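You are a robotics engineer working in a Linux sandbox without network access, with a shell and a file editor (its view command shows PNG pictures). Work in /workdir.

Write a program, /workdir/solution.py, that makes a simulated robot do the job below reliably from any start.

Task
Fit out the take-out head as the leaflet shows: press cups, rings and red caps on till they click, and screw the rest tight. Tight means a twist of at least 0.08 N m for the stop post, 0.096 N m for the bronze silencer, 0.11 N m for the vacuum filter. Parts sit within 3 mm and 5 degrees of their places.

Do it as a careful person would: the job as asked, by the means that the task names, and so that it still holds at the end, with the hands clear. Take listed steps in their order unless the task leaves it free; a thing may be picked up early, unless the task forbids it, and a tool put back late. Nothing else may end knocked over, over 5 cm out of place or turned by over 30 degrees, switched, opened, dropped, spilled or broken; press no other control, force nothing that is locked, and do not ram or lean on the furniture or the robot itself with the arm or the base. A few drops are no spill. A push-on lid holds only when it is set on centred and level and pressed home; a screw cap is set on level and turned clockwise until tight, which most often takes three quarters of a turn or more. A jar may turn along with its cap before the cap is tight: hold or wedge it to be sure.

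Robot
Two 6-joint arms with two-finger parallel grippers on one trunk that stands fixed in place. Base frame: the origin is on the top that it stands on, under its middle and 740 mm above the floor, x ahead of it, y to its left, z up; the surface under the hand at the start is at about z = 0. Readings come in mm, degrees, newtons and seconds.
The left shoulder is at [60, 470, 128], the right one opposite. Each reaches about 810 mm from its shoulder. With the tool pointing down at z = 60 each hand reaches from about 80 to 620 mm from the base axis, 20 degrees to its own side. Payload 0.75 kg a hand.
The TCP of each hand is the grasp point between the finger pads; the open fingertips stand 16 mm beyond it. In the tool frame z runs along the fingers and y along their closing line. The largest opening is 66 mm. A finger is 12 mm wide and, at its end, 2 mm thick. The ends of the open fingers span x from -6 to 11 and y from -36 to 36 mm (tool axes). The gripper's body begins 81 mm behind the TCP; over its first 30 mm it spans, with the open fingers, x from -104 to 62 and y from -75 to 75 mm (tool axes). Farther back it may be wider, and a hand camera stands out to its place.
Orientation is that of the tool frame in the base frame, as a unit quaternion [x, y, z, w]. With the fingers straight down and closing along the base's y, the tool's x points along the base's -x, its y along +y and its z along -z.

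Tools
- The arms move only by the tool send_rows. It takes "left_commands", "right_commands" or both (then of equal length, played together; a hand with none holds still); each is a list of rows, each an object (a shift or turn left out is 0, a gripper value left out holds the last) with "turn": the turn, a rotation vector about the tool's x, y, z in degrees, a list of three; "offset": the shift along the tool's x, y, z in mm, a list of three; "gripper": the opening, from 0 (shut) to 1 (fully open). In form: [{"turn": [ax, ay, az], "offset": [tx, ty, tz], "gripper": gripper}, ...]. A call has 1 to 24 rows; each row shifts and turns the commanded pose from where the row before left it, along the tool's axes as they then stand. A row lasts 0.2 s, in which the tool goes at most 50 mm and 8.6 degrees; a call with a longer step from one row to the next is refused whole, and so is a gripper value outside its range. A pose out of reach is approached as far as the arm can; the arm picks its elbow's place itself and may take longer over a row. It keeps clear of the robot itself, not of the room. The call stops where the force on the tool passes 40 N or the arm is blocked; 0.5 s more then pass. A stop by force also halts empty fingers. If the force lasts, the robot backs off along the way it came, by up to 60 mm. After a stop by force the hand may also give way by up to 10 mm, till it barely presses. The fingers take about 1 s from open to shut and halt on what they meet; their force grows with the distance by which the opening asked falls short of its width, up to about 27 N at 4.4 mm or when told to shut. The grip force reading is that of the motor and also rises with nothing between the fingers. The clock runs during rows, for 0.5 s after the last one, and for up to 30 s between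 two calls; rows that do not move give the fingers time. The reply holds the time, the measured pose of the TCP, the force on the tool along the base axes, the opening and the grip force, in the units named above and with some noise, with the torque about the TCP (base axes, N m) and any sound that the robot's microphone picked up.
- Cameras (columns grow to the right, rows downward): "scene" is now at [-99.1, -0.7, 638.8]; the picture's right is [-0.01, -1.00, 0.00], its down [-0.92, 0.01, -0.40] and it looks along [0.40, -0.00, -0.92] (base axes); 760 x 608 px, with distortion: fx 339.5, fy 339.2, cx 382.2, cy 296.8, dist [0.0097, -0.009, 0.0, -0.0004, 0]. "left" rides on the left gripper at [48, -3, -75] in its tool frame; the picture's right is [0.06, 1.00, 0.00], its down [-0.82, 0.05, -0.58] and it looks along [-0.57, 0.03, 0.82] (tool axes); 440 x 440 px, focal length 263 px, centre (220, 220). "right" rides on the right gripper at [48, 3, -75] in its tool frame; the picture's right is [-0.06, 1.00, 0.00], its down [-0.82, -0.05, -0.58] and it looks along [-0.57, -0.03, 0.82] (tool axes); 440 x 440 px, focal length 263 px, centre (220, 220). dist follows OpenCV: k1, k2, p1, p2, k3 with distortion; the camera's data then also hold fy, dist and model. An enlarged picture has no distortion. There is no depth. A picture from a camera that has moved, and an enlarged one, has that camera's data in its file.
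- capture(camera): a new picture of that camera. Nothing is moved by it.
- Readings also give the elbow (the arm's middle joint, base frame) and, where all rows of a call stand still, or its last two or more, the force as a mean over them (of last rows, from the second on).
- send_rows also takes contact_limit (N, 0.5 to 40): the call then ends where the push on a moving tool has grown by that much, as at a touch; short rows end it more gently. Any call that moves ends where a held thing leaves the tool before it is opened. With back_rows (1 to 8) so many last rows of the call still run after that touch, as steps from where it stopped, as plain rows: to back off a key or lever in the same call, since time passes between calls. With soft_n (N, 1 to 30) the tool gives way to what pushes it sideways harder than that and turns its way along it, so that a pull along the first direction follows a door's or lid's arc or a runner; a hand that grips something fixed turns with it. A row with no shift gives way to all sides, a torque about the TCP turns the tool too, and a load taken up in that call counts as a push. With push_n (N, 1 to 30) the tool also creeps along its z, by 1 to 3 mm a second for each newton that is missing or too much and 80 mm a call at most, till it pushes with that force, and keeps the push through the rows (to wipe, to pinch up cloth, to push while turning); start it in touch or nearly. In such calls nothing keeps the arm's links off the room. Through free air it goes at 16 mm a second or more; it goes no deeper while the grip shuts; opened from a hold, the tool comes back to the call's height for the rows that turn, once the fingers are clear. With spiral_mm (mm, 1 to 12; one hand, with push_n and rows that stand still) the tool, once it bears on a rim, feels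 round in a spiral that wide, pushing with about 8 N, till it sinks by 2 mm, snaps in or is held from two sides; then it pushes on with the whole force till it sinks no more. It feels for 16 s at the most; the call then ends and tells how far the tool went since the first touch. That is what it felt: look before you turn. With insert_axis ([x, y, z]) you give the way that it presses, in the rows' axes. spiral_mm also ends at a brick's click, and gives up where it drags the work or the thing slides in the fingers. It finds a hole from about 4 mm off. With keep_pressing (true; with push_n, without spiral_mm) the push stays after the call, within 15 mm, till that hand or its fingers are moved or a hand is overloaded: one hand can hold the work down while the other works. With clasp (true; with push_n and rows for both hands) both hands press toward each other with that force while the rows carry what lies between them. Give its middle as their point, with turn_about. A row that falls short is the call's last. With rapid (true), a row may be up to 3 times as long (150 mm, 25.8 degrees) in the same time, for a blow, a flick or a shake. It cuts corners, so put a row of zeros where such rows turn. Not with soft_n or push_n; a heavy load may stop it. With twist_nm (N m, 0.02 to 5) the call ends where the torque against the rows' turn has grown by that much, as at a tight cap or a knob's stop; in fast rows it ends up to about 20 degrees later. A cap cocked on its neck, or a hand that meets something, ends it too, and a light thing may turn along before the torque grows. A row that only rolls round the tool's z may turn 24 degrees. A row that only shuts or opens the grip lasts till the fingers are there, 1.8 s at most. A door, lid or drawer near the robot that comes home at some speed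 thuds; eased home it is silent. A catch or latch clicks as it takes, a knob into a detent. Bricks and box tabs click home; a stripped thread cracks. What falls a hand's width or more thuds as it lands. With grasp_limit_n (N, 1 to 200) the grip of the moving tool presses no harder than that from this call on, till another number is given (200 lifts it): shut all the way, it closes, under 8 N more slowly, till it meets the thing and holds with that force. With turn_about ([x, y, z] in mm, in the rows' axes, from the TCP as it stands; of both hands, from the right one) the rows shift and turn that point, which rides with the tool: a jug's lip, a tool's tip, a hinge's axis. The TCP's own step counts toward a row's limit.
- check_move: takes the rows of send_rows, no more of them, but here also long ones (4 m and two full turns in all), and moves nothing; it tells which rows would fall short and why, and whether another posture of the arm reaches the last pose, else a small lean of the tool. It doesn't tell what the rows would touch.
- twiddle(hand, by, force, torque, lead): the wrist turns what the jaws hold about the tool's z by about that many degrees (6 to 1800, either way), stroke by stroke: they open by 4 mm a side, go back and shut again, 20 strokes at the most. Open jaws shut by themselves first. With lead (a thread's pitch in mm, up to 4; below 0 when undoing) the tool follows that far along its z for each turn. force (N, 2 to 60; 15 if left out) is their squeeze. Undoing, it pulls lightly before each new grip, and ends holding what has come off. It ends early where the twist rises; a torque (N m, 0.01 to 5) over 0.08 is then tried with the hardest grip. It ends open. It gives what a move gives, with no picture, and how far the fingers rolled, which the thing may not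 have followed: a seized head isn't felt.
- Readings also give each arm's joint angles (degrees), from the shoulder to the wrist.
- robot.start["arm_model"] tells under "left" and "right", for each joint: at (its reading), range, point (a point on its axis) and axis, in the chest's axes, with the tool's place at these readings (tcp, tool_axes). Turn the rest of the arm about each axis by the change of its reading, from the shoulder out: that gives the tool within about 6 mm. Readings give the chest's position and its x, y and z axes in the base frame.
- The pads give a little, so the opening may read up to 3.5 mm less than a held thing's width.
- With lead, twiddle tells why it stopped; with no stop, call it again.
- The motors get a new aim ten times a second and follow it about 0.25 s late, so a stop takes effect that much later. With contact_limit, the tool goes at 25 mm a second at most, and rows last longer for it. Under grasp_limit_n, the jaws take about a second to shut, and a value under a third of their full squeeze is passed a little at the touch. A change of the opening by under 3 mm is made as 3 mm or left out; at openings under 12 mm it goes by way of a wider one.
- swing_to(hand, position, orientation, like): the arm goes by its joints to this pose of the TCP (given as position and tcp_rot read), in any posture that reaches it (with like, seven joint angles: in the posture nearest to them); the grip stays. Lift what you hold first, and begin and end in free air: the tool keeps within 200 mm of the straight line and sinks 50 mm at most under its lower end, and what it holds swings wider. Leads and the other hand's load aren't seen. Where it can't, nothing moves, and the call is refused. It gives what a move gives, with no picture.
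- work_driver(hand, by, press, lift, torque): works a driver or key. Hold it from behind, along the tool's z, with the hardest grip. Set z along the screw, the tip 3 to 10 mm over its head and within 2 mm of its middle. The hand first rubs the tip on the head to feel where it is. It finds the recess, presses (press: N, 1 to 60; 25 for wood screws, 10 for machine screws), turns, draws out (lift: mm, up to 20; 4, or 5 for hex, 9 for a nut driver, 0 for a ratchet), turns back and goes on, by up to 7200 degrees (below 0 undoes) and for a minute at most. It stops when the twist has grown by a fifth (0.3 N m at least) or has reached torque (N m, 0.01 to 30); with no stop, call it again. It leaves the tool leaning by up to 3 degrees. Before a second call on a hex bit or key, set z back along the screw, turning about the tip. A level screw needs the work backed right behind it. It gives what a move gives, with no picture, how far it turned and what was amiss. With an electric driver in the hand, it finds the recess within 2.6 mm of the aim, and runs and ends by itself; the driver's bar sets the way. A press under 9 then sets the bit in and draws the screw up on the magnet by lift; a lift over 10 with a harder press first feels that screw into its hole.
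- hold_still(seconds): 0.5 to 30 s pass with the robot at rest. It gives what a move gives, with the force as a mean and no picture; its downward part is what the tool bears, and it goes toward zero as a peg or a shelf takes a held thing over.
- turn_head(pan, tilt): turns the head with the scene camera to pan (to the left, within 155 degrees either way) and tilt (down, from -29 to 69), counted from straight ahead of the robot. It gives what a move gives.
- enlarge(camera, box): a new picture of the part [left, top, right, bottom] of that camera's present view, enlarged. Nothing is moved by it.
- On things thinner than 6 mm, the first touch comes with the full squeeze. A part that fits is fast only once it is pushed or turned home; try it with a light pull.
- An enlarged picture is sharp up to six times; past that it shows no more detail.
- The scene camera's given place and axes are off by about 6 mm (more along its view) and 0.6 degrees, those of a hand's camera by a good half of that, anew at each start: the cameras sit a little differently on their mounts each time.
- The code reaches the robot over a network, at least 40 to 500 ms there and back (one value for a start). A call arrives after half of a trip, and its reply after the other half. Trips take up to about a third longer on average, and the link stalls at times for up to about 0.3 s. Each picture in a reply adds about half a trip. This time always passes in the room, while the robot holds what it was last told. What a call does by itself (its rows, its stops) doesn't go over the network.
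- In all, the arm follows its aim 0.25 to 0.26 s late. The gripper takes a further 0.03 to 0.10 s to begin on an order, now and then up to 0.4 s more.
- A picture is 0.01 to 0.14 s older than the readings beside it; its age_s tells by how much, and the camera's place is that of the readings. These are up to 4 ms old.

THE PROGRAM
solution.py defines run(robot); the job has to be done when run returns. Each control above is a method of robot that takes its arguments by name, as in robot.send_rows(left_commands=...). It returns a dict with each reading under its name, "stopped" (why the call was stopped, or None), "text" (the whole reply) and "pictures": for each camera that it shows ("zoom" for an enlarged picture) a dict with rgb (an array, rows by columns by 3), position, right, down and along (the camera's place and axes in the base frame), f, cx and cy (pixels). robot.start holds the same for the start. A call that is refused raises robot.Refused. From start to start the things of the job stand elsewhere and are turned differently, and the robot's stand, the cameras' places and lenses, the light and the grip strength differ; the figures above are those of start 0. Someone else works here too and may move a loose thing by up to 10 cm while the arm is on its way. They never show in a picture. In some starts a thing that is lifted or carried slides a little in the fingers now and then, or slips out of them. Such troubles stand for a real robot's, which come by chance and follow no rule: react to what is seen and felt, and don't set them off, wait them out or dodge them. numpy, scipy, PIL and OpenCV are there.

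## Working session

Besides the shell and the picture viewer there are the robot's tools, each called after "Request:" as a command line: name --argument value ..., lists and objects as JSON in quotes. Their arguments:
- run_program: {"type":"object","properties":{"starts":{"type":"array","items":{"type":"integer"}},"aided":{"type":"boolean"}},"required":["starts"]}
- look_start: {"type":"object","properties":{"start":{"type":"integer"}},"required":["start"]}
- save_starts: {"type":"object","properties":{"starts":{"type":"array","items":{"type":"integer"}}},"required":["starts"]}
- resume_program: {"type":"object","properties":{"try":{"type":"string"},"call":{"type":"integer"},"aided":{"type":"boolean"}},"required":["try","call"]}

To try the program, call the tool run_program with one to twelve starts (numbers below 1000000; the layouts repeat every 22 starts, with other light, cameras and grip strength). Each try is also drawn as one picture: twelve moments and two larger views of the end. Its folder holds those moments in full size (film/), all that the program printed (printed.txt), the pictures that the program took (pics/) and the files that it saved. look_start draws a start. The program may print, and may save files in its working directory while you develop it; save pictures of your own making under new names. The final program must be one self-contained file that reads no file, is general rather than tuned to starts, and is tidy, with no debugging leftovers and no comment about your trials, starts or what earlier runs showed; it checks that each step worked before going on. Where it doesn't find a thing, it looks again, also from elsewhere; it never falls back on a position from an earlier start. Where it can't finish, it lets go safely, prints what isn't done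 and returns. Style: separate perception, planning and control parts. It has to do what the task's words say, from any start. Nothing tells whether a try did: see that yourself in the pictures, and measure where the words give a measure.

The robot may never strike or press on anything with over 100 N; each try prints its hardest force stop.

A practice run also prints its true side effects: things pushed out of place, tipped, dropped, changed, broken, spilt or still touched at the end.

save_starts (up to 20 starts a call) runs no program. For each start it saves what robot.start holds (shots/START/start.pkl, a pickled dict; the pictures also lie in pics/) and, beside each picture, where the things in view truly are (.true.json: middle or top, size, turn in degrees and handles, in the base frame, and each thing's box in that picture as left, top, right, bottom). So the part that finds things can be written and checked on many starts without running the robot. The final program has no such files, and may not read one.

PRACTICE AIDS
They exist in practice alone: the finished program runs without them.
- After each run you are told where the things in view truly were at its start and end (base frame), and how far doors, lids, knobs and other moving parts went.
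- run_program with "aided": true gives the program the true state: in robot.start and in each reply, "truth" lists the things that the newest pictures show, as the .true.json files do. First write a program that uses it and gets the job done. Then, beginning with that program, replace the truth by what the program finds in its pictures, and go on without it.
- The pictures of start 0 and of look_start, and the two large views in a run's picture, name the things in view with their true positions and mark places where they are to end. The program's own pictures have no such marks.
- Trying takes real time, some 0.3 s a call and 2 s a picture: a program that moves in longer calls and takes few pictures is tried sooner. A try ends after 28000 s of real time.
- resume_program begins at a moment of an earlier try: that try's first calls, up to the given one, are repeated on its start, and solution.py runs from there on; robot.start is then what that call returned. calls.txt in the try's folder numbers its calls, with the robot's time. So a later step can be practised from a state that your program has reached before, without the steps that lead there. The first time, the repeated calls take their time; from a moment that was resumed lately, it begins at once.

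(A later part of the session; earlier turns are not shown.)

```bash
cd /workdir && cat src/c_see.py
```

```text
# ======================================================================================================
# Perception
# ======================================================================================================

def tones_of(colours):
    logs = np.log(np.maximum(colours, 0) + 8)
    return logs[..., 0] - logs[..., 1], logs[..., 2] - logs[..., 1], colours.mean(-1)


def white_balance(rgb):
    """The gains for red, green and blue that give the table's top its usual tone in a camera's pictures."""
    colours = cv2.GaussianBlur(np.asarray(rgb, np.float32), (0, 0), 1.5)
    red, blue, light = tones_of(colours)
    table = (green(red, blue, light) > 0.5) & (light > 50)
    if table.mean() < 0.02:
        return np.ones(3, np.float32)
    cast = np.clip([np.median(red[table]) + 0.22, 0, np.median(blue[table]) + 0.15], -0.1, 0.1)
    return (np.clip(130 / np.percentile(light[table], 75), 0.75, 1.5) * np.exp(-1.07 * cast)).astype(np.float32)


class Picture:
    """An undistorted picture with its lens, and a mask of what can't be trusted in it."""

    def __init__(self, data, gains):
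        self.colours = cv2.GaussianBlur(np.asarray(data['rgb'], np.float32), (0, 0), 0.7) * gains
        self.focal, self.centre = data['f'], np.array([data['cx'], data['cy']])
        self.size = np.array(self.colours.shape[1::-1])
        self.clear = np.ones(self.colours.shape[:2], np.float32)
        self.maps = {}

    def project(self, points):
        return points[..., :2] / np.maximum(points[..., 2:], 1.0) * self.focal + self.centre

    @staticmethod
    def read(image, pixels, outside=0.0, how=cv2.INTER_LINEAR):
        """The image's values at a two-dimensional array of pixels."""
        return cv2.remap(image, (np.clip(pixels, -9, 9999) - 0.5).astype(np.float32), None, how,
                         borderMode=cv2.BORDER_CONSTANT, borderValue=outside)

    def cover(self, points):
        """Masks the convex hull of these points of the camera's frame."""
        corners = cv2.convexHull(np.clip(self.project(points), -9999, 9999).astype(np.int32))
        cv2.fillConvexPoly(self.clear, corners, 0.0)
        cv2.polylines(self.clear, [corners], True, 0.0, 5)

    def map_of(self, colour):
        if colour not in self.maps:
            self.maps[colour] = colour(*tones_of(self.colours)).astype(np.float32)
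        return self.maps[colour] * self.clear

    def shows(self, point, margin):
        pixel = self.project(point)
        return (pixel > margin).all() and (pixel < self.size - margin).all()

    def find_edges(self, pose, edges, reach, masked):
        """Searches along the normals. Gives the shifts in mm, whether found, whether in view, and mm a pixel."""
        points, normals = carry(pose, edges.points), edges.normals @ pose[:3, :3].T
        pixels = self.project(points)
        slope = (self.project(points + 0.01 * normals) - pixels) * 100
        grain = 1 / np.maximum(norm(slope, axis=1), 1e-3)
        reach = np.clip(reach / np.median(grain), 2.0, 30.0)
        steps = np.arange(-np.ceil(reach) - 3, np.ceil(reach) + 3.1, 0.5)
        lines = pixels[:, None] + steps[None, :, None] * unit(slope)[:, None]
        shown = (points[:, 2] > 20) & (pixels > 4).all(1) & (pixels < self.size - 4).all(1)
        colours = self.read(self.colours, np.clip(lines, 2, self.size - 2), how=cv2.INTER_CUBIC)
        change = norm(colours[:, 2:] - colours[:, :-2], axis=2)
        before, strength, after = change[:, 4:-6], change[:, 5:-5], change[:, 6:-4]
        score = np.where((strength >= before) & (strength > after) & (strength > 5), strength / (strength + 25), 0)
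        if edges.inside is not None:
            tones = tones_of(colours)
            inside = edges.inside(*tones)
            outside = edges.outside(*tones) if edges.outside else 1 - inside
            if edges.inside is pale:
                outside = 0.5 + outside / 2
            gate = inside[:, 1:-11] * outside[:, 11:-1]
            score *= gate * (gate > 0.2)
        if masked or edges.inside in (dark, dark_or_brass):
            clear = self.read(self.clear, lines) > 0.9
            score *= clear[:, 3:-9] & clear[:, 9:-3]
            shown &= clear[:, len(steps) // 2 - 3] & clear[:, len(steps) // 2 + 3]
        steps = steps[6:-6]
        best = np.arange(len(points)), (score * np.exp(-(steps / reach) ** 2)).argmax(1)
        bend = np.minimum(before[best] - 2 * strength[best] + after[best], -1e-6)
        shifts = (steps[best[1]] + 0.25 * (before[best] - after[best]) / bend) * grain
        return shifts, shown & (score[best] > 0), shown, grain


@dataclass
class Fit:
    pose: np.ndarray          # the body in the camera's frame
    information: np.ndarray   # what the edges alone tell about a step from that pose
    pull: np.ndarray          # information times the step that they ask for
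    width: float              # the body's scale along its y
    support: float            # the share of its silhouette in view that lies on edges
    length: float             # mm of silhouette that lie on edges


def align(pictures, outline, pose, spread, reaches, masked=True, width=1.0, width_spread=1e-4):
    """Moves a body's outline onto the edges in pictures from one viewpoint.

    The outline is a function of the eye's place; spread is the covariance of a step of the body's pose.
    The last picture is the sharpest and serves wherever it shows the body.
    """
    prior = np.diag(np.r_[np.zeros(6), width_spread ** -2])
    prior[:6, :6] = inv(spread)
    state, fit = np.zeros(7), Fit(pose, np.zeros((6, 6)), np.zeros(6), width, 0.0, 0.0)
    for reach in reaches:
        current, scale = pose @ nudge(state[:6]), np.array([1, width + state[6], 1])
        eye = inv(current)[:3, 3]
        spacing = np.clip(3 * norm(eye) / pictures[-1].focal, 1.0, 2.5)
        rows, shifts, noise, on_edge, in_view = [], [], [], 0, 0
        for edges in outline(eye / scale, spacing):
            edges = Edges(edges.points * scale, unit(edges.normals / scale), edges.inside, edges.outside)
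            for picture in reversed(pictures):
                if not len(edges.points):
                    break
                shift, found, shown, grain = picture.find_edges(current, edges, reach, masked)
                points, normals = edges.points[found], edges.normals[found]
                rows.append(np.c_[normals, np.radians(np.cross(points, normals)), points[:, 1] * normals[:, 1]])
                shifts.append(shift[found])
                noise.append((0.1 + 0.35 * grain[found]) * (1 if edges.inside else 1.5))
                if edges.inside:
                    on_edge += (found & (abs(shift) < 0.3 + 0.9 * grain)).sum()
                    in_view += shown.sum()
                edges = edges.where(~shown)
        if not on_edge and not sum(map(len, shifts)):
            return fit
        rows, shifts, noise, step = np.vstack(rows), np.concatenate(shifts), np.concatenate(noise), np.zeros(7)
        for _ in range(4):
            tolerance = np.maximum(1.5 * noise, reach / 4)
            weights = spacing / 4 / noise ** 2 / (1 + ((shifts - rows @ step) / tolerance) ** 2) ** 2
            information, pull = rows.T @ (rows * weights[:, None]), rows.T @ (weights * shifts)
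            step = np.linalg.solve(information + prior, pull - prior @ state)
        refined = current @ nudge(step[:6])
        state = np.r_[step_of(inv(pose) @ refined), state[6] + step[6]]
        fit = Fit(refined, information[:6, :6], (pull - information @ step)[:6], width + state[6],
                  on_edge / max(in_view, 1), on_edge * spacing)
    return fit


def spread_of(*deviations):
    return np.diag(np.square(deviations))


def about(span, step):
    return np.arange(-(span // step), span // step + 1) * step


def scan(picture, pose, marks, shifts, turns=((0, 0, 0),)):
    """Scores a body's marks for each shift and turn of its pose. Gives the scores and these steps."""
    maps = {colour: picture.map_of(colour) for _, colour, _ in marks}
    moved = (shifts @ pose[:3, :3].T).astype(np.float32)[:, None]
    scores, steps = [], []
    for turn in turns:
        turned = pose @ frame(turn=turn)
        scores.append(np.zeros(len(shifts)))
        for points, colour, weight in marks:
            pixels = picture.project(carry(turned, points).astype(np.float32) + moved)
            scores[-1] += weight * picture.read(maps[colour], pixels).mean(1)
        steps.append(np.c_[shifts, np.tile(turn, (len(shifts), 1))])
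    return np.concatenate(scores) / max(sum(max(weight, 0) for _, _, weight in marks), 1), np.vstack(steps)


def best_pose(picture, pose, marks, shifts, turns=((0, 0, 0),)):
    scores, steps = scan(picture, pose, marks, shifts, turns)
    return scores.max(), pose @ nudge(steps[scores.argmax()])


def silhouette_marks(solid, pose, margin):
    """Marks just inside and just outside a body that has this pose in the camera's frame."""
    marks = []
    for edges in solid.outline(inv(pose)[:3, 3], 2.5):
        if edges.inside and len(edges.points):
            marks += [(edges.points - margin * edges.normals, edges.inside, len(edges.points)),
                      (edges.points + margin * edges.normals, edges.inside, -len(edges.points))]
    return marks


def resting_poses(solid):
    """The ways in which a part can rest round the origin: on its foot, on its head or on its side."""
    middle = frame((0, 0, -solid.height / 2))
    lying = [frame((0, 0, solid.radius), (0, 0, yaw)) @ frame(turn=(0, -90, 0)) @ middle for yaw in range(0, 360, 20)]
    return [np.eye(4), frame((0, 0, solid.height), (0, 180, 0))] + lying


def fit_resting(pictures, camera, kind, pose):
    """Fits a part that rests near this pose. Gives None if it isn't there."""
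    standing = abs(pose[2, 2]) > 0.7
    spread = spread_of(5, 5, 1, 0.3, 0.3, 0.01) if standing else spread_of(1, 5, 5, 10, 3, 0.01)
    fit = align(pictures, kind.solid.outline, inv(camera) @ pose, spread, (4, 2.5, 1.5, 1, 0.7))
    if fit.support < 0.55 or fit.length < 1.2 * (kind.solid.radius + kind.solid.height):
        return None
    return Part(kind, camera @ fit.pose, fit.support)


def part_near(pictures, camera, kind, place):
    """The part of this kind that rests near the place, or None."""
    picture = [p for p in pictures if p is pictures[0] or p.shows(carry(inv(camera), place), 40)][-1]
    margin = max(1.2, norm(camera[:3, 3] - place) / picture.focal * 1.6)
    shifts, guesses = box_points(about(14, 2), about(14, 2), 0), []
    for rest in resting_poses(kind.solid):
        pose = inv(camera) @ frame(place) @ rest
        score, pose = best_pose(picture, pose, silhouette_marks(kind.solid, pose, margin), shifts @ rest[:3, :3])
        guesses.append((score + (0.06 if rest[2, 2] > 0.9 else 0), camera @ pose))
        if guesses[0][0] > 0.92:
            break
    guesses.sort(key=lambda guess: -guess[0])
    parts = [fit_resting(pictures, camera, kind, pose) for score, pose in guesses[:4] if score > 0.4]
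    parts = [part for part in parts if part and part.quality > (0.65 if part.upright else 0.82)]
    return max(parts, key=lambda part: part.quality + 0.05 * part.upright, default=None)


def parts_among(pictures, camera, kind, places):
    """The parts of this kind that rest at any of these places."""
    solid = kind.solid
    rough = [(solid.circle(0.8 * solid.radius, 0.6 * solid.height, 9)[0], kind.mark, 1),
             (solid.circle(1.3 * np.hypot(solid.radius, solid.height / 2) + 5, solid.height / 2, 9)[0], kind.mark, -1)]
    scores, found = scan(pictures[0], inv(camera), rough, places)[0], []
    for _ in range(10):
        if scores.max() < 0.35:
            break
        place = places[scores.argmax()]
        scores[norm(places - place, axis=1) < 1.5 * solid.radius + 8] = 0
        found.append(part_near(pictures, camera, kind, place))
    return list(filter(None, found))


def without_doubles(parts):
    """Of parts that overlap, keeps the one that explains most."""
    kept = []
    for part in sorted(parts, key=lambda part: -part.quality ** 2 * part.kind.solid.radius ** 0.5):
        if all(norm((part.middle - other.middle)[:2]) > 0.9 * (part.kind.solid.radius + other.kind.solid.radius)
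               for other in kept):
            kept.append(part)
    return kept
```

```bash
cd /workdir && cat src/d_eyes.py dev/dbg.py dev/replay.py dev/resume.py dev/snap.py dev/t.sh dev/lib.py
```

```text
SIDES = ('left', 'right')


def camera_frame(data):
    return frame_of(np.array([data['right'], data['down'], data['along']]).T, data['position'])


@dataclass
class View:
    """Pictures from one viewpoint; for a hand's camera, with the arm's joint readings."""
    camera: str
    pictures: list
    angles: np.ndarray = None

    def cover(self, points):
        for picture in self.pictures:
            picture.cover(points)


class Calibration:
    """Estimates the joints' offsets, the cameras' mounts and the plate's place from all fits together."""
    OFFSETS = {'left': slice(0, 6), 'right': slice(6, 12)}
    MOUNTS = {'left': slice(12, 18), 'right': slice(18, 24), 'scene': slice(24, 30)}
    PLATE = slice(30, 33)
    JITTER = spread_of(0.15, 0.15, 0.15, 0.05, 0.05, 0.05)

    def __init__(self, start):
        chest = frame_of(np.array(start['chest axes']).T, start['chest position'])
        self.chains = {side: Chain(start['arm_model'][side], chest) for side in SIDES}
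        self.given = {name: camera_frame(start['pictures'][name]) for name in self.MOUNTS}
        for side in SIDES:
            self.given[side] = inv(self.chains[side].tool) @ self.given[side]
        self.state, self.prior_state, self.pending = np.zeros(33), np.zeros(33), []
        self.spread = self.prior_spread = spread_of(
            *[2.5] * 12, *[3, 3, 3, 0.35, 0.35, 0.35] * 2, 6, 6, 10, 0.6, 0.6, 0.6, 30, 30, 15)

    def offsets(self, side):
        return self.state[self.OFFSETS[side]]

    def mount(self, name, state=None):
        return self.given[name] @ nudge((self.state if state is None else state)[self.MOUNTS[name]])

    def camera(self, view, state=None):
        state = self.state if state is None else state
        if view.camera == 'scene':
            return self.mount('scene', state)
        tool = self.chains[view.camera].forward(view.angles + state[self.OFFSETS[view.camera]])
        return tool @ self.mount(view.camera, state)

    def plate(self, state=None):
        x, y, yaw = (self.state if state is None else state)[self.PLATE]
        return frame((x, y, 0), (0, 0, yaw))

    def linearised(self, predict, pose, name):
        """The step from a pose to the predicted one, its Jacobian, and the spread that no state explains."""
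        back = inv(pose)
        step = step_of(back @ predict(self.state))
        jacobian = np.array([step_of(back @ predict(self.state + change)) - step for change in np.eye(33) / 100]).T * 100
        by_camera = jacobian[:, self.MOUNTS[name]]
        return step, jacobian, by_camera @ self.JITTER @ by_camera.T

    def expect(self, predict, name):
        """The predicted pose of a body in a camera's frame, and its spread."""
        pose = predict(self.state)
        _, jacobian, jitter = self.linearised(predict, pose, name)
        return pose, jacobian @ self.spread @ jacobian.T + 25 * jitter

    def add(self, predict, fit, name, doubt=0):
        """Takes in a fit of a body whose pose in a camera's frame is predicted from the state."""
        self.pending.append((predict, fit, name, doubt))
        for _ in range(4):
            information = inv(self.prior_spread)
            pull = information @ (self.prior_state - self.state)
            for predict, fit, name, doubt in self.pending:
                step, jacobian, jitter = self.linearised(predict, fit.pose, name)
                softening = inv(np.eye(6) + fit.information @ (jitter + doubt))
                information += jacobian.T @ softening @ fit.information @ jacobian
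                pull += jacobian.T @ softening @ (fit.pull - fit.information @ step)
            change = np.linalg.solve(information, pull)
            self.state, self.spread = self.state + change, inv(information)
            if abs(change).max() < 0.1:
                break

    def loosen(self, plate_mm, side=None):
        """Closes the fits so far, and allows that the plate has slid and an arm has changed its posture."""
        noise = np.zeros(33)
        noise[self.PLATE] = plate_mm, plate_mm, plate_mm / 2
        if side:
            noise[self.OFFSETS[side]] = 0.04
        self.spread = self.prior_spread = self.spread + spread_of(*noise)
        self.prior_state, self.pending = self.state.copy(), []

    def place_plate(self, pose):
        self.state[self.PLATE] = pose[0, 3], pose[1, 3], np.degrees(np.arctan2(pose[1, 0], pose[0, 0]))
        self.loosen(30)


class Mishap(Exception):
    """A step didn't work out."""


class Eyes:
    """Takes the pictures and keeps track of where everything is."""
    NEAR_HAND = [110, 90, 330, 310]

    def __init__(self, robot):
        self.robot, self.calibration = robot, Calibration(robot.start)
        self.gains = {camera: white_balance(data['rgb']) for camera, data in robot.start['pictures'].items()}
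        self.sites, self.parts, self.leaflet = leaflet_sites(), [], None

    @property
    def plate(self):
        return self.calibration.plate()

    def shoot(self, camera, box=None):
        reply = self.robot.enlarge(camera=camera, box=box) if box else self.robot.capture(camera=camera)
        return next(iter(reply['pictures'].values()))

    def scene_view(self):
        """The whole table, and both halves of the area within reach enlarged."""
        size, gains = self.robot.start['pictures']['scene']['rgb'].shape[1::-1], self.gains['scene']
        whole = Picture(self.shoot('scene', [0, 0, *size]), gains)
        view, to_camera = View('scene', [whole]), inv(self.calibration.mount('scene'))
        for side in (1, -1):
            corners = whole.project(carry(to_camera, box_points((-70, 470), (-50 * side, 500 * side), 0)))
            box = np.clip([corners.min(0), corners.max(0)], 0, whole.size)
            view.pictures.append(Picture(self.shoot('scene', box.astype(int).ravel().tolist()), gains))
        return view

    def hand_view(self, arm, wide=True, close=True, calibrate=False):
        """Pictures of an arm's camera with the fingers masked."""
        shots = [self.shoot(arm.side, box) for box, wanted in ((None, wide), (self.NEAR_HAND, close)) if wanted]
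        arm.note_tool(camera_frame(shots[-1]) @ inv(self.calibration.given[arm.side]))
        view = View(arm.side, [Picture(shot, self.gains[arm.side]) for shot in shots], arm.angles)
        if calibrate:
            self.sight_fingers(view, arm.opening)
        for hull in finger_hulls(arm.opening):
            view.cover(carry(inv(self.calibration.mount(arm.side)), hull))
        return view

    def sight_fingers(self, view, opening):
        """Corrects the camera's mount by where the fingers show."""
        def predict(state):
            return inv(self.calibration.mount(view.camera, state))

        pose, spread = self.calibration.expect(predict, view.camera)
        fit = align(view.pictures, lambda eye, spacing: finger_outline(opening, eye), pose, spread, (8, 5, 3, 2, 1, 0.6))
        if fit.support > 0.6:
            self.calibration.add(predict, fit, view.camera)

    def sight_pole(self, view):
        """Corrects the scene camera's place by where the foot of the robot's pole shows."""
        def predict(state):
            return inv(self.calibration.mount('scene', state))

        pose, spread = self.calibration.expect(predict, 'scene')
        _, pose = best_pose(view.pictures[0], pose, silhouette_marks(POLE_FOOT, pose, 3), box_points(about(30, 2), about(30, 2), 0))
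        fit = align(view.pictures, POLE_FOOT.outline, pose, spread, (4, 3, 2, 1.5))
        if fit.support > 0.55:
            self.calibration.add(predict, fit, 'scene', doubt=spread_of(1.5, 1, 15, 5, 5, 5))

    def sight_plate(self, view, lost=False):
        """Fits the plate and corrects the calibration by it. Tells whether that worked."""
        def predict(state):
            return inv(self.calibration.camera(view, state)) @ self.calibration.plate(state)

        def outline(eye, spacing):
            return plate_outline(self.sites, eye, spacing)

        pose, spread = self.calibration.expect(predict, view.camera)
        fit = None if lost else align(view.pictures, outline, pose, spread, (5, 3, 2, 1.2, 0.8))
        if lost or fit.support < 0.7:
            shifts = box_points(about(44, 4), about(44, 4), about(16, 8) if lost else 0)
            _, pose = best_pose(view.pictures[0], pose, plate_marks(self.sites, 5), shifts, box_points(0, 0, about(14, 2)))
            spread = spread + spread_of(8, 8, 0.5, 0.2, 0.2, 3)
            fit = align(view.pictures, outline, pose, spread, (12, 8, 5, 3, 2, 1.2, 0.8))
        if fit.support < 0.55 or fit.length < 70:
            return False
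        self.calibration.add(predict, fit, view.camera, spread_of(0.5, 0.5, 2, 0.3, 0.8, 0.1) * (view.camera == 'scene'))
        return True

    def find_plate(self, view):
        picture, camera = view.pictures[0], self.calibration.camera(view)
        _, rough = best_pose(picture, inv(camera), plate_marks(self.sites, 9)[:2],
                             box_points(np.arange(60, 400, 8), about(240, 8), 0), box_points(0, 0, about(90, 4)))
        _, pose = best_pose(picture, rough, plate_marks(self.sites, 5), box_points(about(12, 2), about(12, 2), 0),
                            box_points(0, 0, np.r_[about(5, 1), about(5, 1) + 180]))
        self.calibration.place_plate(camera @ pose)
        if not self.sight_plate(view):
            raise Mishap('the plate is not to be seen')

    def find_leaflet(self, view):
        camera = self.calibration.camera(view)
        score, pose = best_pose(view.pictures[0], inv(camera), leaflet_marks(),
                                box_points(np.arange(200, 520, 6), about(400, 10), 0), box_points(0, 0, about(40, 2)))
        if score > 0.6:
            self.leaflet = camera @ pose

    def find_parts(self, view, places):
        """The loose parts that rest at any of these places, on the table or on the plate."""
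        camera, plate = self.calibration.camera(view), self.plate
        to_camera = inv(camera)
        fixtures = [carry(plate, solid.hull() + place) for solid, place in plate_solids(self.sites)] + [POLE_FOOT.hull()]
        for points in fixtures:
            if carry(to_camera, points)[:, 2].min() > 10:
                view.cover(carry(to_camera, points))
        free = norm(places[:, :2], axis=1) > POLE_FOOT.radius + 5
        for chain in self.calibration.chains.values():
            free &= norm(places[:, :2] - chain.shoulder[:2], axis=1) > 95
        if self.leaflet is not None:
            x, y, _ = carry(inv(self.leaflet), places).T
            free &= (x < -3) | (abs(y) > LEAFLET_HALF + x)
        on_plate = (abs(carry(inv(plate), places)[:, :2]) < PLATE_HALF).all(1)
        places = (places + np.outer(on_plate, (0, 0, PLATE_TOP)))[free]
        kinds = {site.kind for site in self.sites if not site.filled}
        found = [part for kind in KINDS if kind in kinds for part in parts_among(view.pictures, camera, kind, places)]
        return without_doubles(found)

    def survey(self):
        """Finds everything anew with the scene camera."""
        view = self.scene_view()
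        if self.leaflet is None:
            self.sight_pole(view)
        self.find_plate(view)
        self.find_leaflet(view)
        found = self.find_parts(view, box_points(np.arange(-70, 600, 6), about(570, 6), 0))
        found.sort(key=lambda part: -part.quality - 0.1 * part.upright)
        self.parts = []
        for kind in KINDS:
            wanted = sum(site.kind is kind and not site.filled for site in self.sites)
            self.parts += [part for part in found if part.kind is kind][:wanted]

    def sight_around(self, view, part):
        """Finds the parts round this one anew, and gives it as it is now."""
        camera = self.calibration.camera(view)
        places = part.middle * (1, 1, 0) + box_points(about(80, 4), about(80, 4), 0)
        seen = self.find_parts(view, places)
        for new in seen:
            self.parts = [old for old in self.parts if norm(old.middle - new.middle) > 1.5 * new.kind.solid.radius]
        same = [new for new in seen if new.kind is part.kind and norm(new.middle - part.middle) < 20]
        self.parts = [old for old in self.parts if old is not part] + seen
        if not same:
            raise Mishap(f'the {part.kind.name} is not where it was')
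        return min(same, key=lambda new: norm(new.middle - part.middle))

    def sight_again(self, view, part):
        """Refines where a part rests."""
        seen = fit_resting(view.pictures, self.calibration.camera(view), part.kind, part.pose)
        if seen is None:
            raise Mishap(f'the {part.kind.name} is not between the fingers')
        part.pose = seen.pose
        return part

    def sight_held(self, view, arm):
        """Measures how the part sits in the fingers, and masks it."""
        kind, mount = arm.held.kind, self.calibration.mount(arm.side)

        def refined(pose, spread):
            return align(view.pictures[-1:], kind.solid.outline, pose, spread, (3, 2, 1, 0.6, 0.6), masked=False,
                         width=kind.squash, width_spread=0.1 if kind.squash < 1 else 1e-4)

        fit = refined(inv(mount) @ arm.held.pose, spread_of(2, 0.5, 1.5, 1, 4, 0.01))
        if fit.support < 0.45:
            raise Mishap(f'the {kind.name} does not show in the fingers')
        arm.held.pose = mount @ fit.pose
        view.cover(carry(fit.pose, kind.solid.hull()))

    def sight_fitted(self, view, site):
        """How far a part stands above its seat, or None if it isn't on its pin."""
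        site.filled = True
        self.sight_plate(view)
        seat = inv(self.calibration.camera(view)) @ self.plate @ site.seat
        fit = align(view.pictures, site.kind.solid.outline, seat, spread_of(0.3, 0.3, 5, 1, 1, 0.01), (5, 3, 2, 1.2, 0.8))
        site.filled = fit.support > 0.5
        return step_of(inv(seat) @ fit.pose)[2] if site.filled else None


import pickle, time, functools, traceback
np.set_printoptions(precision=2, suppress=True, linewidth=250)
LOG = []; TRACE = []; STATE = {}
def tr(*a): TRACE.append(' '.join(str(x) for x in a))
class Recorder:
    def __init__(s, robot): s._r = robot; s.start = robot.start; s.Refused = robot.Refused; LOG.append(('start', {}, robot.start))
    def __getattr__(s, name):
        def call(**kw):
            r = getattr(s._r, name)(**kw); LOG.append((name, kw, dict(r, pictures={c: dict(p, rgb=None) for c, p in (r.get('pictures') or {}).items()})))
            if name == 'send_rows':
                t = [l for l in r['text'].split('\n') if not l.startswith(('left_', 'right_', 'left joints', 'right joints', 'chest', 'head ', 't:', 'stops so', 'truth'))]
                if t: tr('      >> #%d' % (len(LOG) - 1), [x[:150] for x in t])
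            if 'truth' in r: STATE['truth'] = r['truth']
            return r
        return call
def wrap(cls, name, before=None, after=None):
    f = getattr(cls, name) if cls else globals()[name]
    @functools.wraps(f)
    def g(*a, **k):
        if before: tr('#%d' % len(LOG), name, before(*a, **k))
        r = f(*a, **k)
        if after: tr('   #%d' % (len(LOG) - 1), name, after(r, *a, **k))
        return r
    setattr(cls, name, g) if cls else globals().__setitem__(name, g)
FITS = []
_align = align
def align(pictures, outline, pose, *a, **k):
    f = _align(pictures, outline, pose, *a, **k); FITS.append((len(LOG) - 1, pictures, outline, pose, f)); del FITS[:-STATE.get('keep', 3)]; return f
def lastfit():
    _, _, _, p, f = FITS[-1]; return 'sup %.2f len %.0f w %.2f step %s' % (f.support, f.length, f.width, step_of(inv(p) @ f.pose))
def pp(p): return '%s%s q%.2f %s' % (p.kind.name.split()[1], '' if p.upright else '(LY %.1f)' % p.pose[2, 2], p.quality, p.middle.round(1))
wrap(Job, 'fit', before=lambda j, s: '=========== %s %s t=%.0f' % (s.kind.name, (s.x, s.y), [e[2]['t'] for e in LOG if 't' in e[2]][-1]))
wrap(Job, 'pick', before=lambda j, a, p: a.side + ' ' + pp(p), after=lambda r, j, a, p: 'w %.1f held %s' % (a.opening, a.held.pose[:3, 3]))
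wrap(Job, 'set_down', before=lambda j, a, p: '%s %s' % (a.side, p))
wrap(Job, 'reachable', after=lambda r, j, a, o, t: '%s clr %.1f rank %d' % (tuple(map(float, r)), [x for x in o if x[:2] == r][0][2], [x[:2] for x in o].index(r)))
wrap(None, 'plan_stroke', after=lambda r, *a: r)
wrap(None, 'plan_route', after=lambda r, room, ch, sh, s, g: 'n %d clr %.0f to %s' % (len(r), room.clearance(tools_at(ch, r), sh).min(), g.round()))
wrap(Eyes, 'survey', after=lambda r, e: 'plate %s leaflet %s\n      %s' % (e.calibration.state[30:], None if e.leaflet is None else step_of(e.leaflet)[[0, 1, 5]], '\n      '.join(map(pp, e.parts))))
wrap(Eyes, 'sight_plate', after=lambda r, e, v, *a, **k: '%s %s %s plate %s %s' % (v.camera, r, lastfit(), e.calibration.state[30:], e.calibration.offsets(v.camera) if v.camera != 'scene' else ''))
wrap(Eyes, 'sight_fingers', after=lambda r, e, v, *a: lastfit())
wrap(Eyes, 'sight_around', after=lambda r, e, v, p: '%s moved %s n=%d' % (pp(r), r.middle - p.middle, len(e.parts)))
wrap(Eyes, 'sight_again', after=lambda r, e, v, p: pp(r) + ' ' + lastfit())
wrap(Eyes, 'sight_held', after=lambda r, e, v, a: 'foot %s pivot %.1f %s' % (a.held.pose[:3, 3], pivot_of(a.held), lastfit()))
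wrap(Eyes, 'sight_fitted', after=lambda r, e, v, s: 'gap %s %s' % (r, lastfit()))
wrap(Arm, 'settle', after=lambda r, a, g, *b, **k: 'miss %s drift %s' % (a.tool[:3, 3] - g[:3, 3], a.drift))
wrap(Arm, 'bear', after=lambda r, a, g, **k: '%s %s F %s w %.1f' % ({n: round(float(v), 1) for n, v in k.items()}, a.tool[:3, 3] - g[:3, 3], LOG[-1][2][a.side + '_force'], a.opening))
wrap(Arm, 'roll', after=lambda r, a, g, **k: '%.0f roll %.0f tz %.2f z %.1f w %.1f' % (g, a.stance[3], a.twist, a.tool[2, 3], a.opening))
_print = print
def print(*a): tr('PRINT', *a); _print(*a)
_run = run
def run(robot):
    t = time.process_time()
    try: _run(Recorder(robot))
    except Exception:
        tr(traceback.format_exc()); raise
    finally:
        _print('cpu %.0f s' % (time.process_time() - t))
        if not STATE.get('replay'):
            open('trace.txt', 'w').write('\n'.join(TRACE) + '\n'); pickle.dump(LOG, open('log.pkl', 'wb'))
wrap(Eyes, 'sight_pole', after=lambda r, e, v: lastfit())
exec(open('/workdir/dev/lib.py').read())
exec(open('/workdir/dev/dbg.py').read()); STATE['replay']=True
class Done(Exception): pass
class Replay:
    class Refused(Exception): pass
    def __init__(s,run,upto=10**9): s.run=run; s.L=pickle.load(open(f'/workdir/runs/{run}/log.pkl','rb')); s.start=s.L[0][2]; s.i=0; s.upto=upto
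    def load(s,i):
        if not hasattr(s.__class__,'x') and 'files' not in s.__dict__:
            fs=sorted(glob.glob(f'/workdir/runs/{s.run}/pics/*.png'),key=lambda f:int(f.split('/')[-1].split('_')[0]))[3:]
            s.files=dict(zip([k for k,e in enumerate(s.L) if k and e[2].get('pictures')],fs))
        r=s.L[i][2]
        return dict(r,pictures={c:dict(p,rgb=cv2.imread(s.files[i])[...,::-1].copy()) for c,p in (r.get('pictures') or {}).items()})
    def __getattr__(s,name):
        def call(**kw):
            s.i+=1
            if s.i>=len(s.L) or s.i>s.upto or s.L[s.i][0]!=name: raise Done((s.i,name))
            return s.load(s.i)
        return call
def replay(run,upto=10**9):
    del LOG[:]; del TRACE[:]; j=Job(Recorder(Replay(run,upto)))
    try: j.do()
    except Done as e: _print('replay ends',e)
    return j
def crop(im,pic,point,half,sc=2):
    u,v=(pic.project(point)*sc).astype(int); im=np.pad(im,((half,half),(half,half),(0,0))); return im[max(v,0):max(v,0)+2*half,max(u,0):max(u,0)+2*half]

def restore(robot, name):
    S = pickle.load(open(f'/workdir/dev/snap_{name}.pkl', 'rb')); robot.start = S['start']; j = Job(robot); K = {k.name: k for k in KINDS}
    vars(j.calibration).update(S['cal']); j.eyes.leaflet = S['leaflet']
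    for s, (f, d) in zip(j.eyes.sites, S['sites']): s.filled, s.done = f, d
    j.eyes.parts = [Part(K[n], p) for n, p in S['parts']]
    for a, v, h in zip(j.arms, S['arms'], S['held']): vars(a).update(v); a.held = h and Part(K[h[0]], h[1])
    return j
def true(kind, near):
    t = min([t for t in STATE['truth'] if t['name'] == kind.name], key=lambda t: norm(np.array(t['centre'])[:2] - near[:2])); return (t['centre'], t['tilt'], t['yaw'])
# snap.py run N : state of the run's own program just before call N+1
import sys,glob,pickle,cv2
run_,N=sys.argv[1],int(sys.argv[2])
exec(open(f'/workdir/runs/{run_}/solution.py').read()); STATE['replay']=True
exec(open('/workdir/dev/replay.py').read().split("STATE['replay']=True")[1])
j=replay(run_,N); j.calibration.loosen(0); E=j.eyes
S=dict(start=LOG[0][2],cal={k:getattr(j.calibration,k) for k in('state','spread','prior_state','prior_spread')},leaflet=E.leaflet,
  sites=[(s.filled,s.done) for s in E.sites],parts=[(p.kind.name,p.pose) for p in E.parts],
  arms=[{k:v for k,v in vars(a).items() if isinstance(v,(np.ndarray,float,int,str))} for a in j.arms],held=[a.held and (a.held.kind.name,a.held.pose) for a in j.arms])
pickle.dump(S,open(f'/workdir/dev/snap_{run_}_{N}.pkl','wb'))
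_print(open(f'/workdir/runs/{run_}/calls.txt').read().split('\n')[N-1], LOG[-1][0], LOG[-1][2].get('t'))
#!/bin/bash
# t.sh run pattern before after
grep -v "^      [a-z]*\((LY.*)\)\? q" runs/$1/trace.txt | grep -m${5:-1} -B$3 -A$4 -- "$2" | sed 's/ plate \[.*//; s/ drift.*//' | cut -c1-${W:-175}
import sys,glob,pickle,json,time
sys.path.insert(0,'/workdir')
for _f in sorted(glob.glob('/workdir/src/*.py')): exec(compile(open(_f).read(),_f,'exec'),globals())
import mont
np.set_printoptions(precision=2, suppress=True, linewidth=200)
def given(p): return frame_of(np.array([p['right'],p['down'],p['along']]).T,p['position'])
def draw(pic,pose,outline,width=1.,sc=2,im=None,mask=True,col=None):
    if im is None:
        im=np.clip(pic.colours[...,::-1]**.8*3.0,0,255).astype(np.uint8)
        if mask: im[cv2.morphologyEx((pic.clear>0).astype(np.uint8),cv2.MORPH_GRADIENT,np.ones((2,2)))>0]=(255,255,0)
        im=cv2.resize(im,None,fx=sc,fy=sc,interpolation=cv2.INTER_CUBIC)
    s=np.array([1,width,1]); eye=inv(pose)[:3,3]
    for e in outline(eye/s,np.clip(3*norm(eye)/pic.focal,1,2.5)):
        for u,v in pic.project(carry(pose,e.points*s)):
            if abs(u)<4000 and abs(v)<4000: cv2.circle(im,(int((u*sc-.5)*8),int((v*sc-.5)*8)),9,col or ((255,0,255) if e.inside else (0,255,0)),-1,cv2.LINE_AA,3)
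    return im
```

View /workdir/start0/pics/000_scene.png

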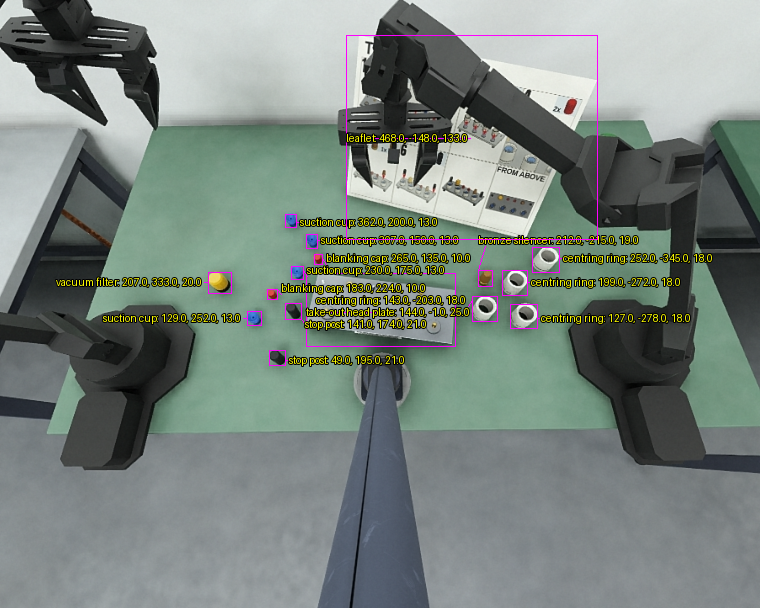

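```bash
cd /workdir && ls runs | tail -20; W=200 dev/t.sh 021_start16 "does not show" 30 3
```

```text
016_start2
017_start0
018_start16
018_start20
018_start8
019_start2
020_start2
021_start0
021_start10
021_start12
021_start13
021_start14
021_start16
021_start19
021_start20
021_start3
021_start4
021_start8
021_start9
022_start0
   #366 bear {'sink': 2.5} [2.33 0.03 8.85] F [-1.2, 0.9, 5.0] w 36.6
   #367 bear {'sink': 2.5} [ 2.23 -0.37  7.35] F [0.0, 1.2, 10.5] w 36.6
   #368 bear {'sink': 2.5} [ 2.23 -0.37  7.35] F [-0.3, 3.5, 14.3] w 36.6
   #369 bear {'sink': 1.0, 'force': 2.0} [ 2.23 -0.37  7.35] F [0.4, -0.6, 14.4] w 36.6
   #370 bear {'sink': 1.0, 'force': 4.0} [ 2.34 -0.37  7.35] F [-0.5, 0.3, 18.0] w 36.6
   #371 bear {'sink': 1.0, 'force': 6.0} [ 2.44 -0.27  7.28] F [2.0, 3.0, 19.9] w 36.6
   #372 bear {'sink': 1.0, 'force': 8.0} [ 2.55 -0.27  7.16] F [0.6, 0.9, 22.9] w 36.6
   #373 bear {'sink': 1.0, 'force': 10.0} [ 2.65 -0.27  6.96] F [0.5, -0.5, 26.2] w 36.6
   #374 bear {'sink': 1.0, 'force': 12.0} [ 2.63 -0.26  6.89] F [1.3, -1.8, 28.0] w 36.6
   #375 bear {'sink': 1.0, 'force': 14.0} [ 2.63 -0.26  6.69] F [1.5, 0.5, 29.7] w 36.6
   #376 bear {'sink': 1.0, 'force': 16.0} [ 2.63 -0.26  6.59] F [0.4, -2.6, 32.3] w 36.6
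      >> #377 ['heard: snap']
   #377 bear {'sink': 1.0, 'force': 18.0} [-0.33  0.97 -1.62] F [-0.8, 4.7, 22.8] w 37.0
   #382 sight_plate right True sup 0.99 len 684 w 1.00 step [-0.23  0.25  0.53  0.03  0.03  0.01]
   #382 sight_fitted gap 0.39668507973865985 sup 1.00 len 135 w 1.00 step [-0.03 -0.19  0.4  -0.12 -0.04 -0.  ]
#383 fit =========== centring ring (-28, 34) t=607
#383 pick right ring q1.00 [ 350.2 -341.4   18.3]
   #384 reachable (0.0, 0.0) clr 56.4 rank 0
   #385 plan_route n 14 clr 49 to [318.  24. 135.   0.   0.  -0.]
   #387 settle miss [-1.19  0.85  4.22]
   #388 sight_around ring q1.00 [ 350.1 -339.9   20. ] moved [-0.1   1.45  1.68] n=8
   #389 settle miss [ 0.23 -0.37  0.51]
   #390 sight_again ring q1.00 [ 350.3 -340.4   19.9] sup 1.00 len 138 w 1.00 step [ 0.3  -0.41 -0.1   0.18 -0.35  0.  ]
   #392 pick w 36.6 held [ 0.45  0.   31.27]
   #393 reachable (0.0, 0.0) clr 11.7 rank 0
   #393 plan_route n 17 clr 27 to [465.  84. 135.   0.   0.   0.]
   #398 settle miss [1.28 1.14 1.86]
   #400 sight_held foot [ 0.32  0.04 31.54] pivot 1.6 sup 0.99 len 134 w 1.00 step [ 0.13  0.04 -0.28  0.41 -1.61  0.  ]
   #400 sight_plate right True sup 0.90 len 170 w 1.00 step [ 0.11 -0.5  -0.32 -0.12  0.19  0.17]
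   #409 settle miss [0.2  0.21 0.38]
PRINT the centring ring does not show in the fingers; looking again
#412 set_down right [ 216. -396.    0.]
   #412 reachable (-75.0, 0.0) clr 14.5 rank 0
   #413 plan_route n 20 clr 34 to [173.  25. 135. -75.   0.  -0.]
```

```bash
cd /workdir && head -60 runs/021_start9/trace.txt | cut -c1-220
```

```text
   #5 sight_pole sup 0.85 len 355 w 1.00 step [-2.14 -0.59 15.4  -0.19 -0.25  0.03]
   #5 sight_plate scene True sup 1.00 len 378 w 1.00 step [-1.84  0.66  5.23  0.27 -1.17  0.54] plate [150.23 -96.54  10.57] 
   #5 survey plate [150.23 -96.54  10.57] leaflet [ 368. -100.   22.]
      cup q1.00 [252.  232.6  12.6]
      cup q1.00 [188.1 353.   12.8]
      cup q1.00 [236.5 109.1  12.7]
      cup q1.00 [326.7 253.8  12.6]
      ring q1.00 [ 182.2 -302.    18.2]
      ring q1.00 [ 256.2 -292.9   18.1]
      ring q1.00 [ 283.6 -365.4   18.3]
      ring q1.00 [ 147.6 -364.9   18.1]
      cap q1.00 [236.6 195.5   9.9]
      cap q0.97 [71.7 77.3  9.9]
      silencer q1.00 [  -4.1 -267.7   19.2]
      filter q1.00 [152.5 290.8  20.2]
      post q1.00 [156.8 101.   20.8]
      post q1.00 [134.7 185.1  20.8]
   #5 plan_route n 21 clr 70 to [470. -81. 215.   0.   0.   0.]
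   #8 settle miss [-0.98  1.55 10.3 ] drift [ 0.4  -1.12 -0.22 -0.74  0.15  0.66]
   #10 sight_fingers sup 1.00 len 76 w 1.00 step [-4.36  2.34  6.66  0.21  0.02 -0.06]
   #10 sight_plate left True sup 0.95 len 492 w 1.00 step [ 0.84  3.43  2.4   1.7  -2.91 -0.84] plate [150.22 -96.39  10.7 ] [-0.74 -0.57  0.37  2.85 -1.6  -3.35]
   #10 plan_route n 12 clr 61 to [480. -81. 150.  75.   0.   0.]
   #13 settle miss [ 1.03 -0.9  -6.82] drift [ 0.31 -0.21 -0.37 -0.78  0.1   0.62]
   #15 sight_plate left True sup 0.97 len 329 w 1.00 step [ 2.02 -2.01 -0.84 -0.24 -0.43  0.  ] plate [151.3  -91.4   11.61] [-0.76 -1.99  2.47  3.11 -2.55 -2.66]
   #15 plan_route n 20 clr 48 to [480. -81. 150. -60.   0.   0.]
   #18 settle miss [-0.35  0.24  1.01] drift [ 0.4  -0.43 -0.2  -0.9  -0.03  0.38]
   #20 sight_plate left True sup 0.98 len 356 w 1.00 step [ 1.41 -0.82  0.9  -0.13 -0.2   0.15] plate [151.16 -92.09  11.53] [-0.63 -1.82  2.28  2.99 -2.43 -2.62]
   #20 plan_route n 10 clr 51 to [330. -81. 150.   0.   0. -25.]
   #23 settle miss [-0.41  0.06 -0.65] drift [ 0.68 -0.39 -0.12 -1.39 -0.12  1.21]
   #25 sight_plate left True sup 0.85 len 455 w 1.00 step [ 2.7   3.92 -4.79  0.08  0.44  0.09] plate [149.9 -97.9  10.2] [-0.56 -0.42 -0.03  2.87 -1.39 -3.79]
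   #25 plan_route n 17 clr 76 to [230.   0. 230.   0.   0.   0.]
   #26 plan_route n 15 clr 139 to [328.  73. 215.   0.   0.   0.]
   #29 settle miss [ 0.37 -0.33  3.  ] drift [ 0.48 -0.37 -0.16 -0.92  0.08  0.63]
   #31 sight_fingers sup 0.99 len 75 w 1.00 step [ 2.93 -4.4  -0.86  0.13  0.09 -0.32]
   #31 sight_plate right True sup 0.99 len 370 w 1.00 step [-1.41  0.62  2.11  0.54  1.33  0.55] plate [149.86 -97.9   10.2 ] [-0.53  0.15  0.13 -1.44 -0.4   0.1 ]
   #31 plan_route n 11 clr 84 to [338.  73. 150.  75.   0.   0.]
   #34 settle miss [ 0.81 -0.33 -0.93] drift [ 0.27 -0.32 -0.04 -0.81 -0.07  0.24]
   #36 sight_plate right True sup 0.97 len 381 w 1.00 step [-0.16 -1.12  0.34  0.58 -0.26 -0.03] plate [151.31 -97.61  10.36] [-0.55  0.79 -0.68 -1.65  0.1   0.14]
   #36 plan_route n 22 clr 83 to [338.  73. 150. -75.   0.   0.]
   #39 settle miss [-0.05  0.11  0.1 ] drift [ 0.27 -0.33 -0.04 -0.78 -0.09  0.2 ]
   #41 sight_plate right True sup 0.97 len 336 w 1.00 step [ 1.96 -0.65 -0.52 -0.09 -0.32 -0.  ] plate [148.75 -98.09  10.07] [ 0.01  0.43 -0.3  -1.63 -0.06  0.95]
   #41 plan_route n 8 clr 36 to [188.  73. 150. -30.   0. -25.]
   #44 settle miss [-0.86 -0.29 -0.9 ] drift [ 0.51 -0.28  0.07 -0.73 -0.07  0.71]
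   #46 sight_plate right True sup 0.95 len 136 w 1.00 step [-0.54 -1.2  -0.05 -0.29 -0.08 -0.02] plate [148.21 -98.29  10.02] [ 0.17  0.3  -0.15 -1.71 -0.15  1.19]
   #46 plan_route n 11 clr 38 to [230.   0. 230.   0.   0.   0.]
   #50 sight_plate scene True sup 1.00 len 378 w 1.00 step [-0.    0.    0.46  0.17 -0.76  0.07] plate [148.35 -98.06  10.06] 
   #50 survey plate [148.35 -98.06  10.06] leaflet [ 368. -100.   20.]
      cup q1.00 [190.1 350.6  12.7]
      cup q1.00 [327.5 250.1  12.5]
      cup q1.00 [236.3 106.6  12.5]
      cup q1.00 [253.  229.7  12.5]
      ring q1.00 [ 178.5 -303.8   18.3]
      ring q1.00 [ 252.4 -295.4   18.1]
      ring q1.00 [ 279.2 -368.1   18.2]
      ring q1.00 [ 143.3 -366.5   18.2]
      cap q1.00 [237.  192.8   9.9]
      cap q1.00 [71.5 76.4  9.9]
      silencer q1.00 [  -7.4 -268.    19.2]
      filter q1.00 [154.1 288.9  20.2]
      post q1.00 [156.7  99.3  20.8]
```

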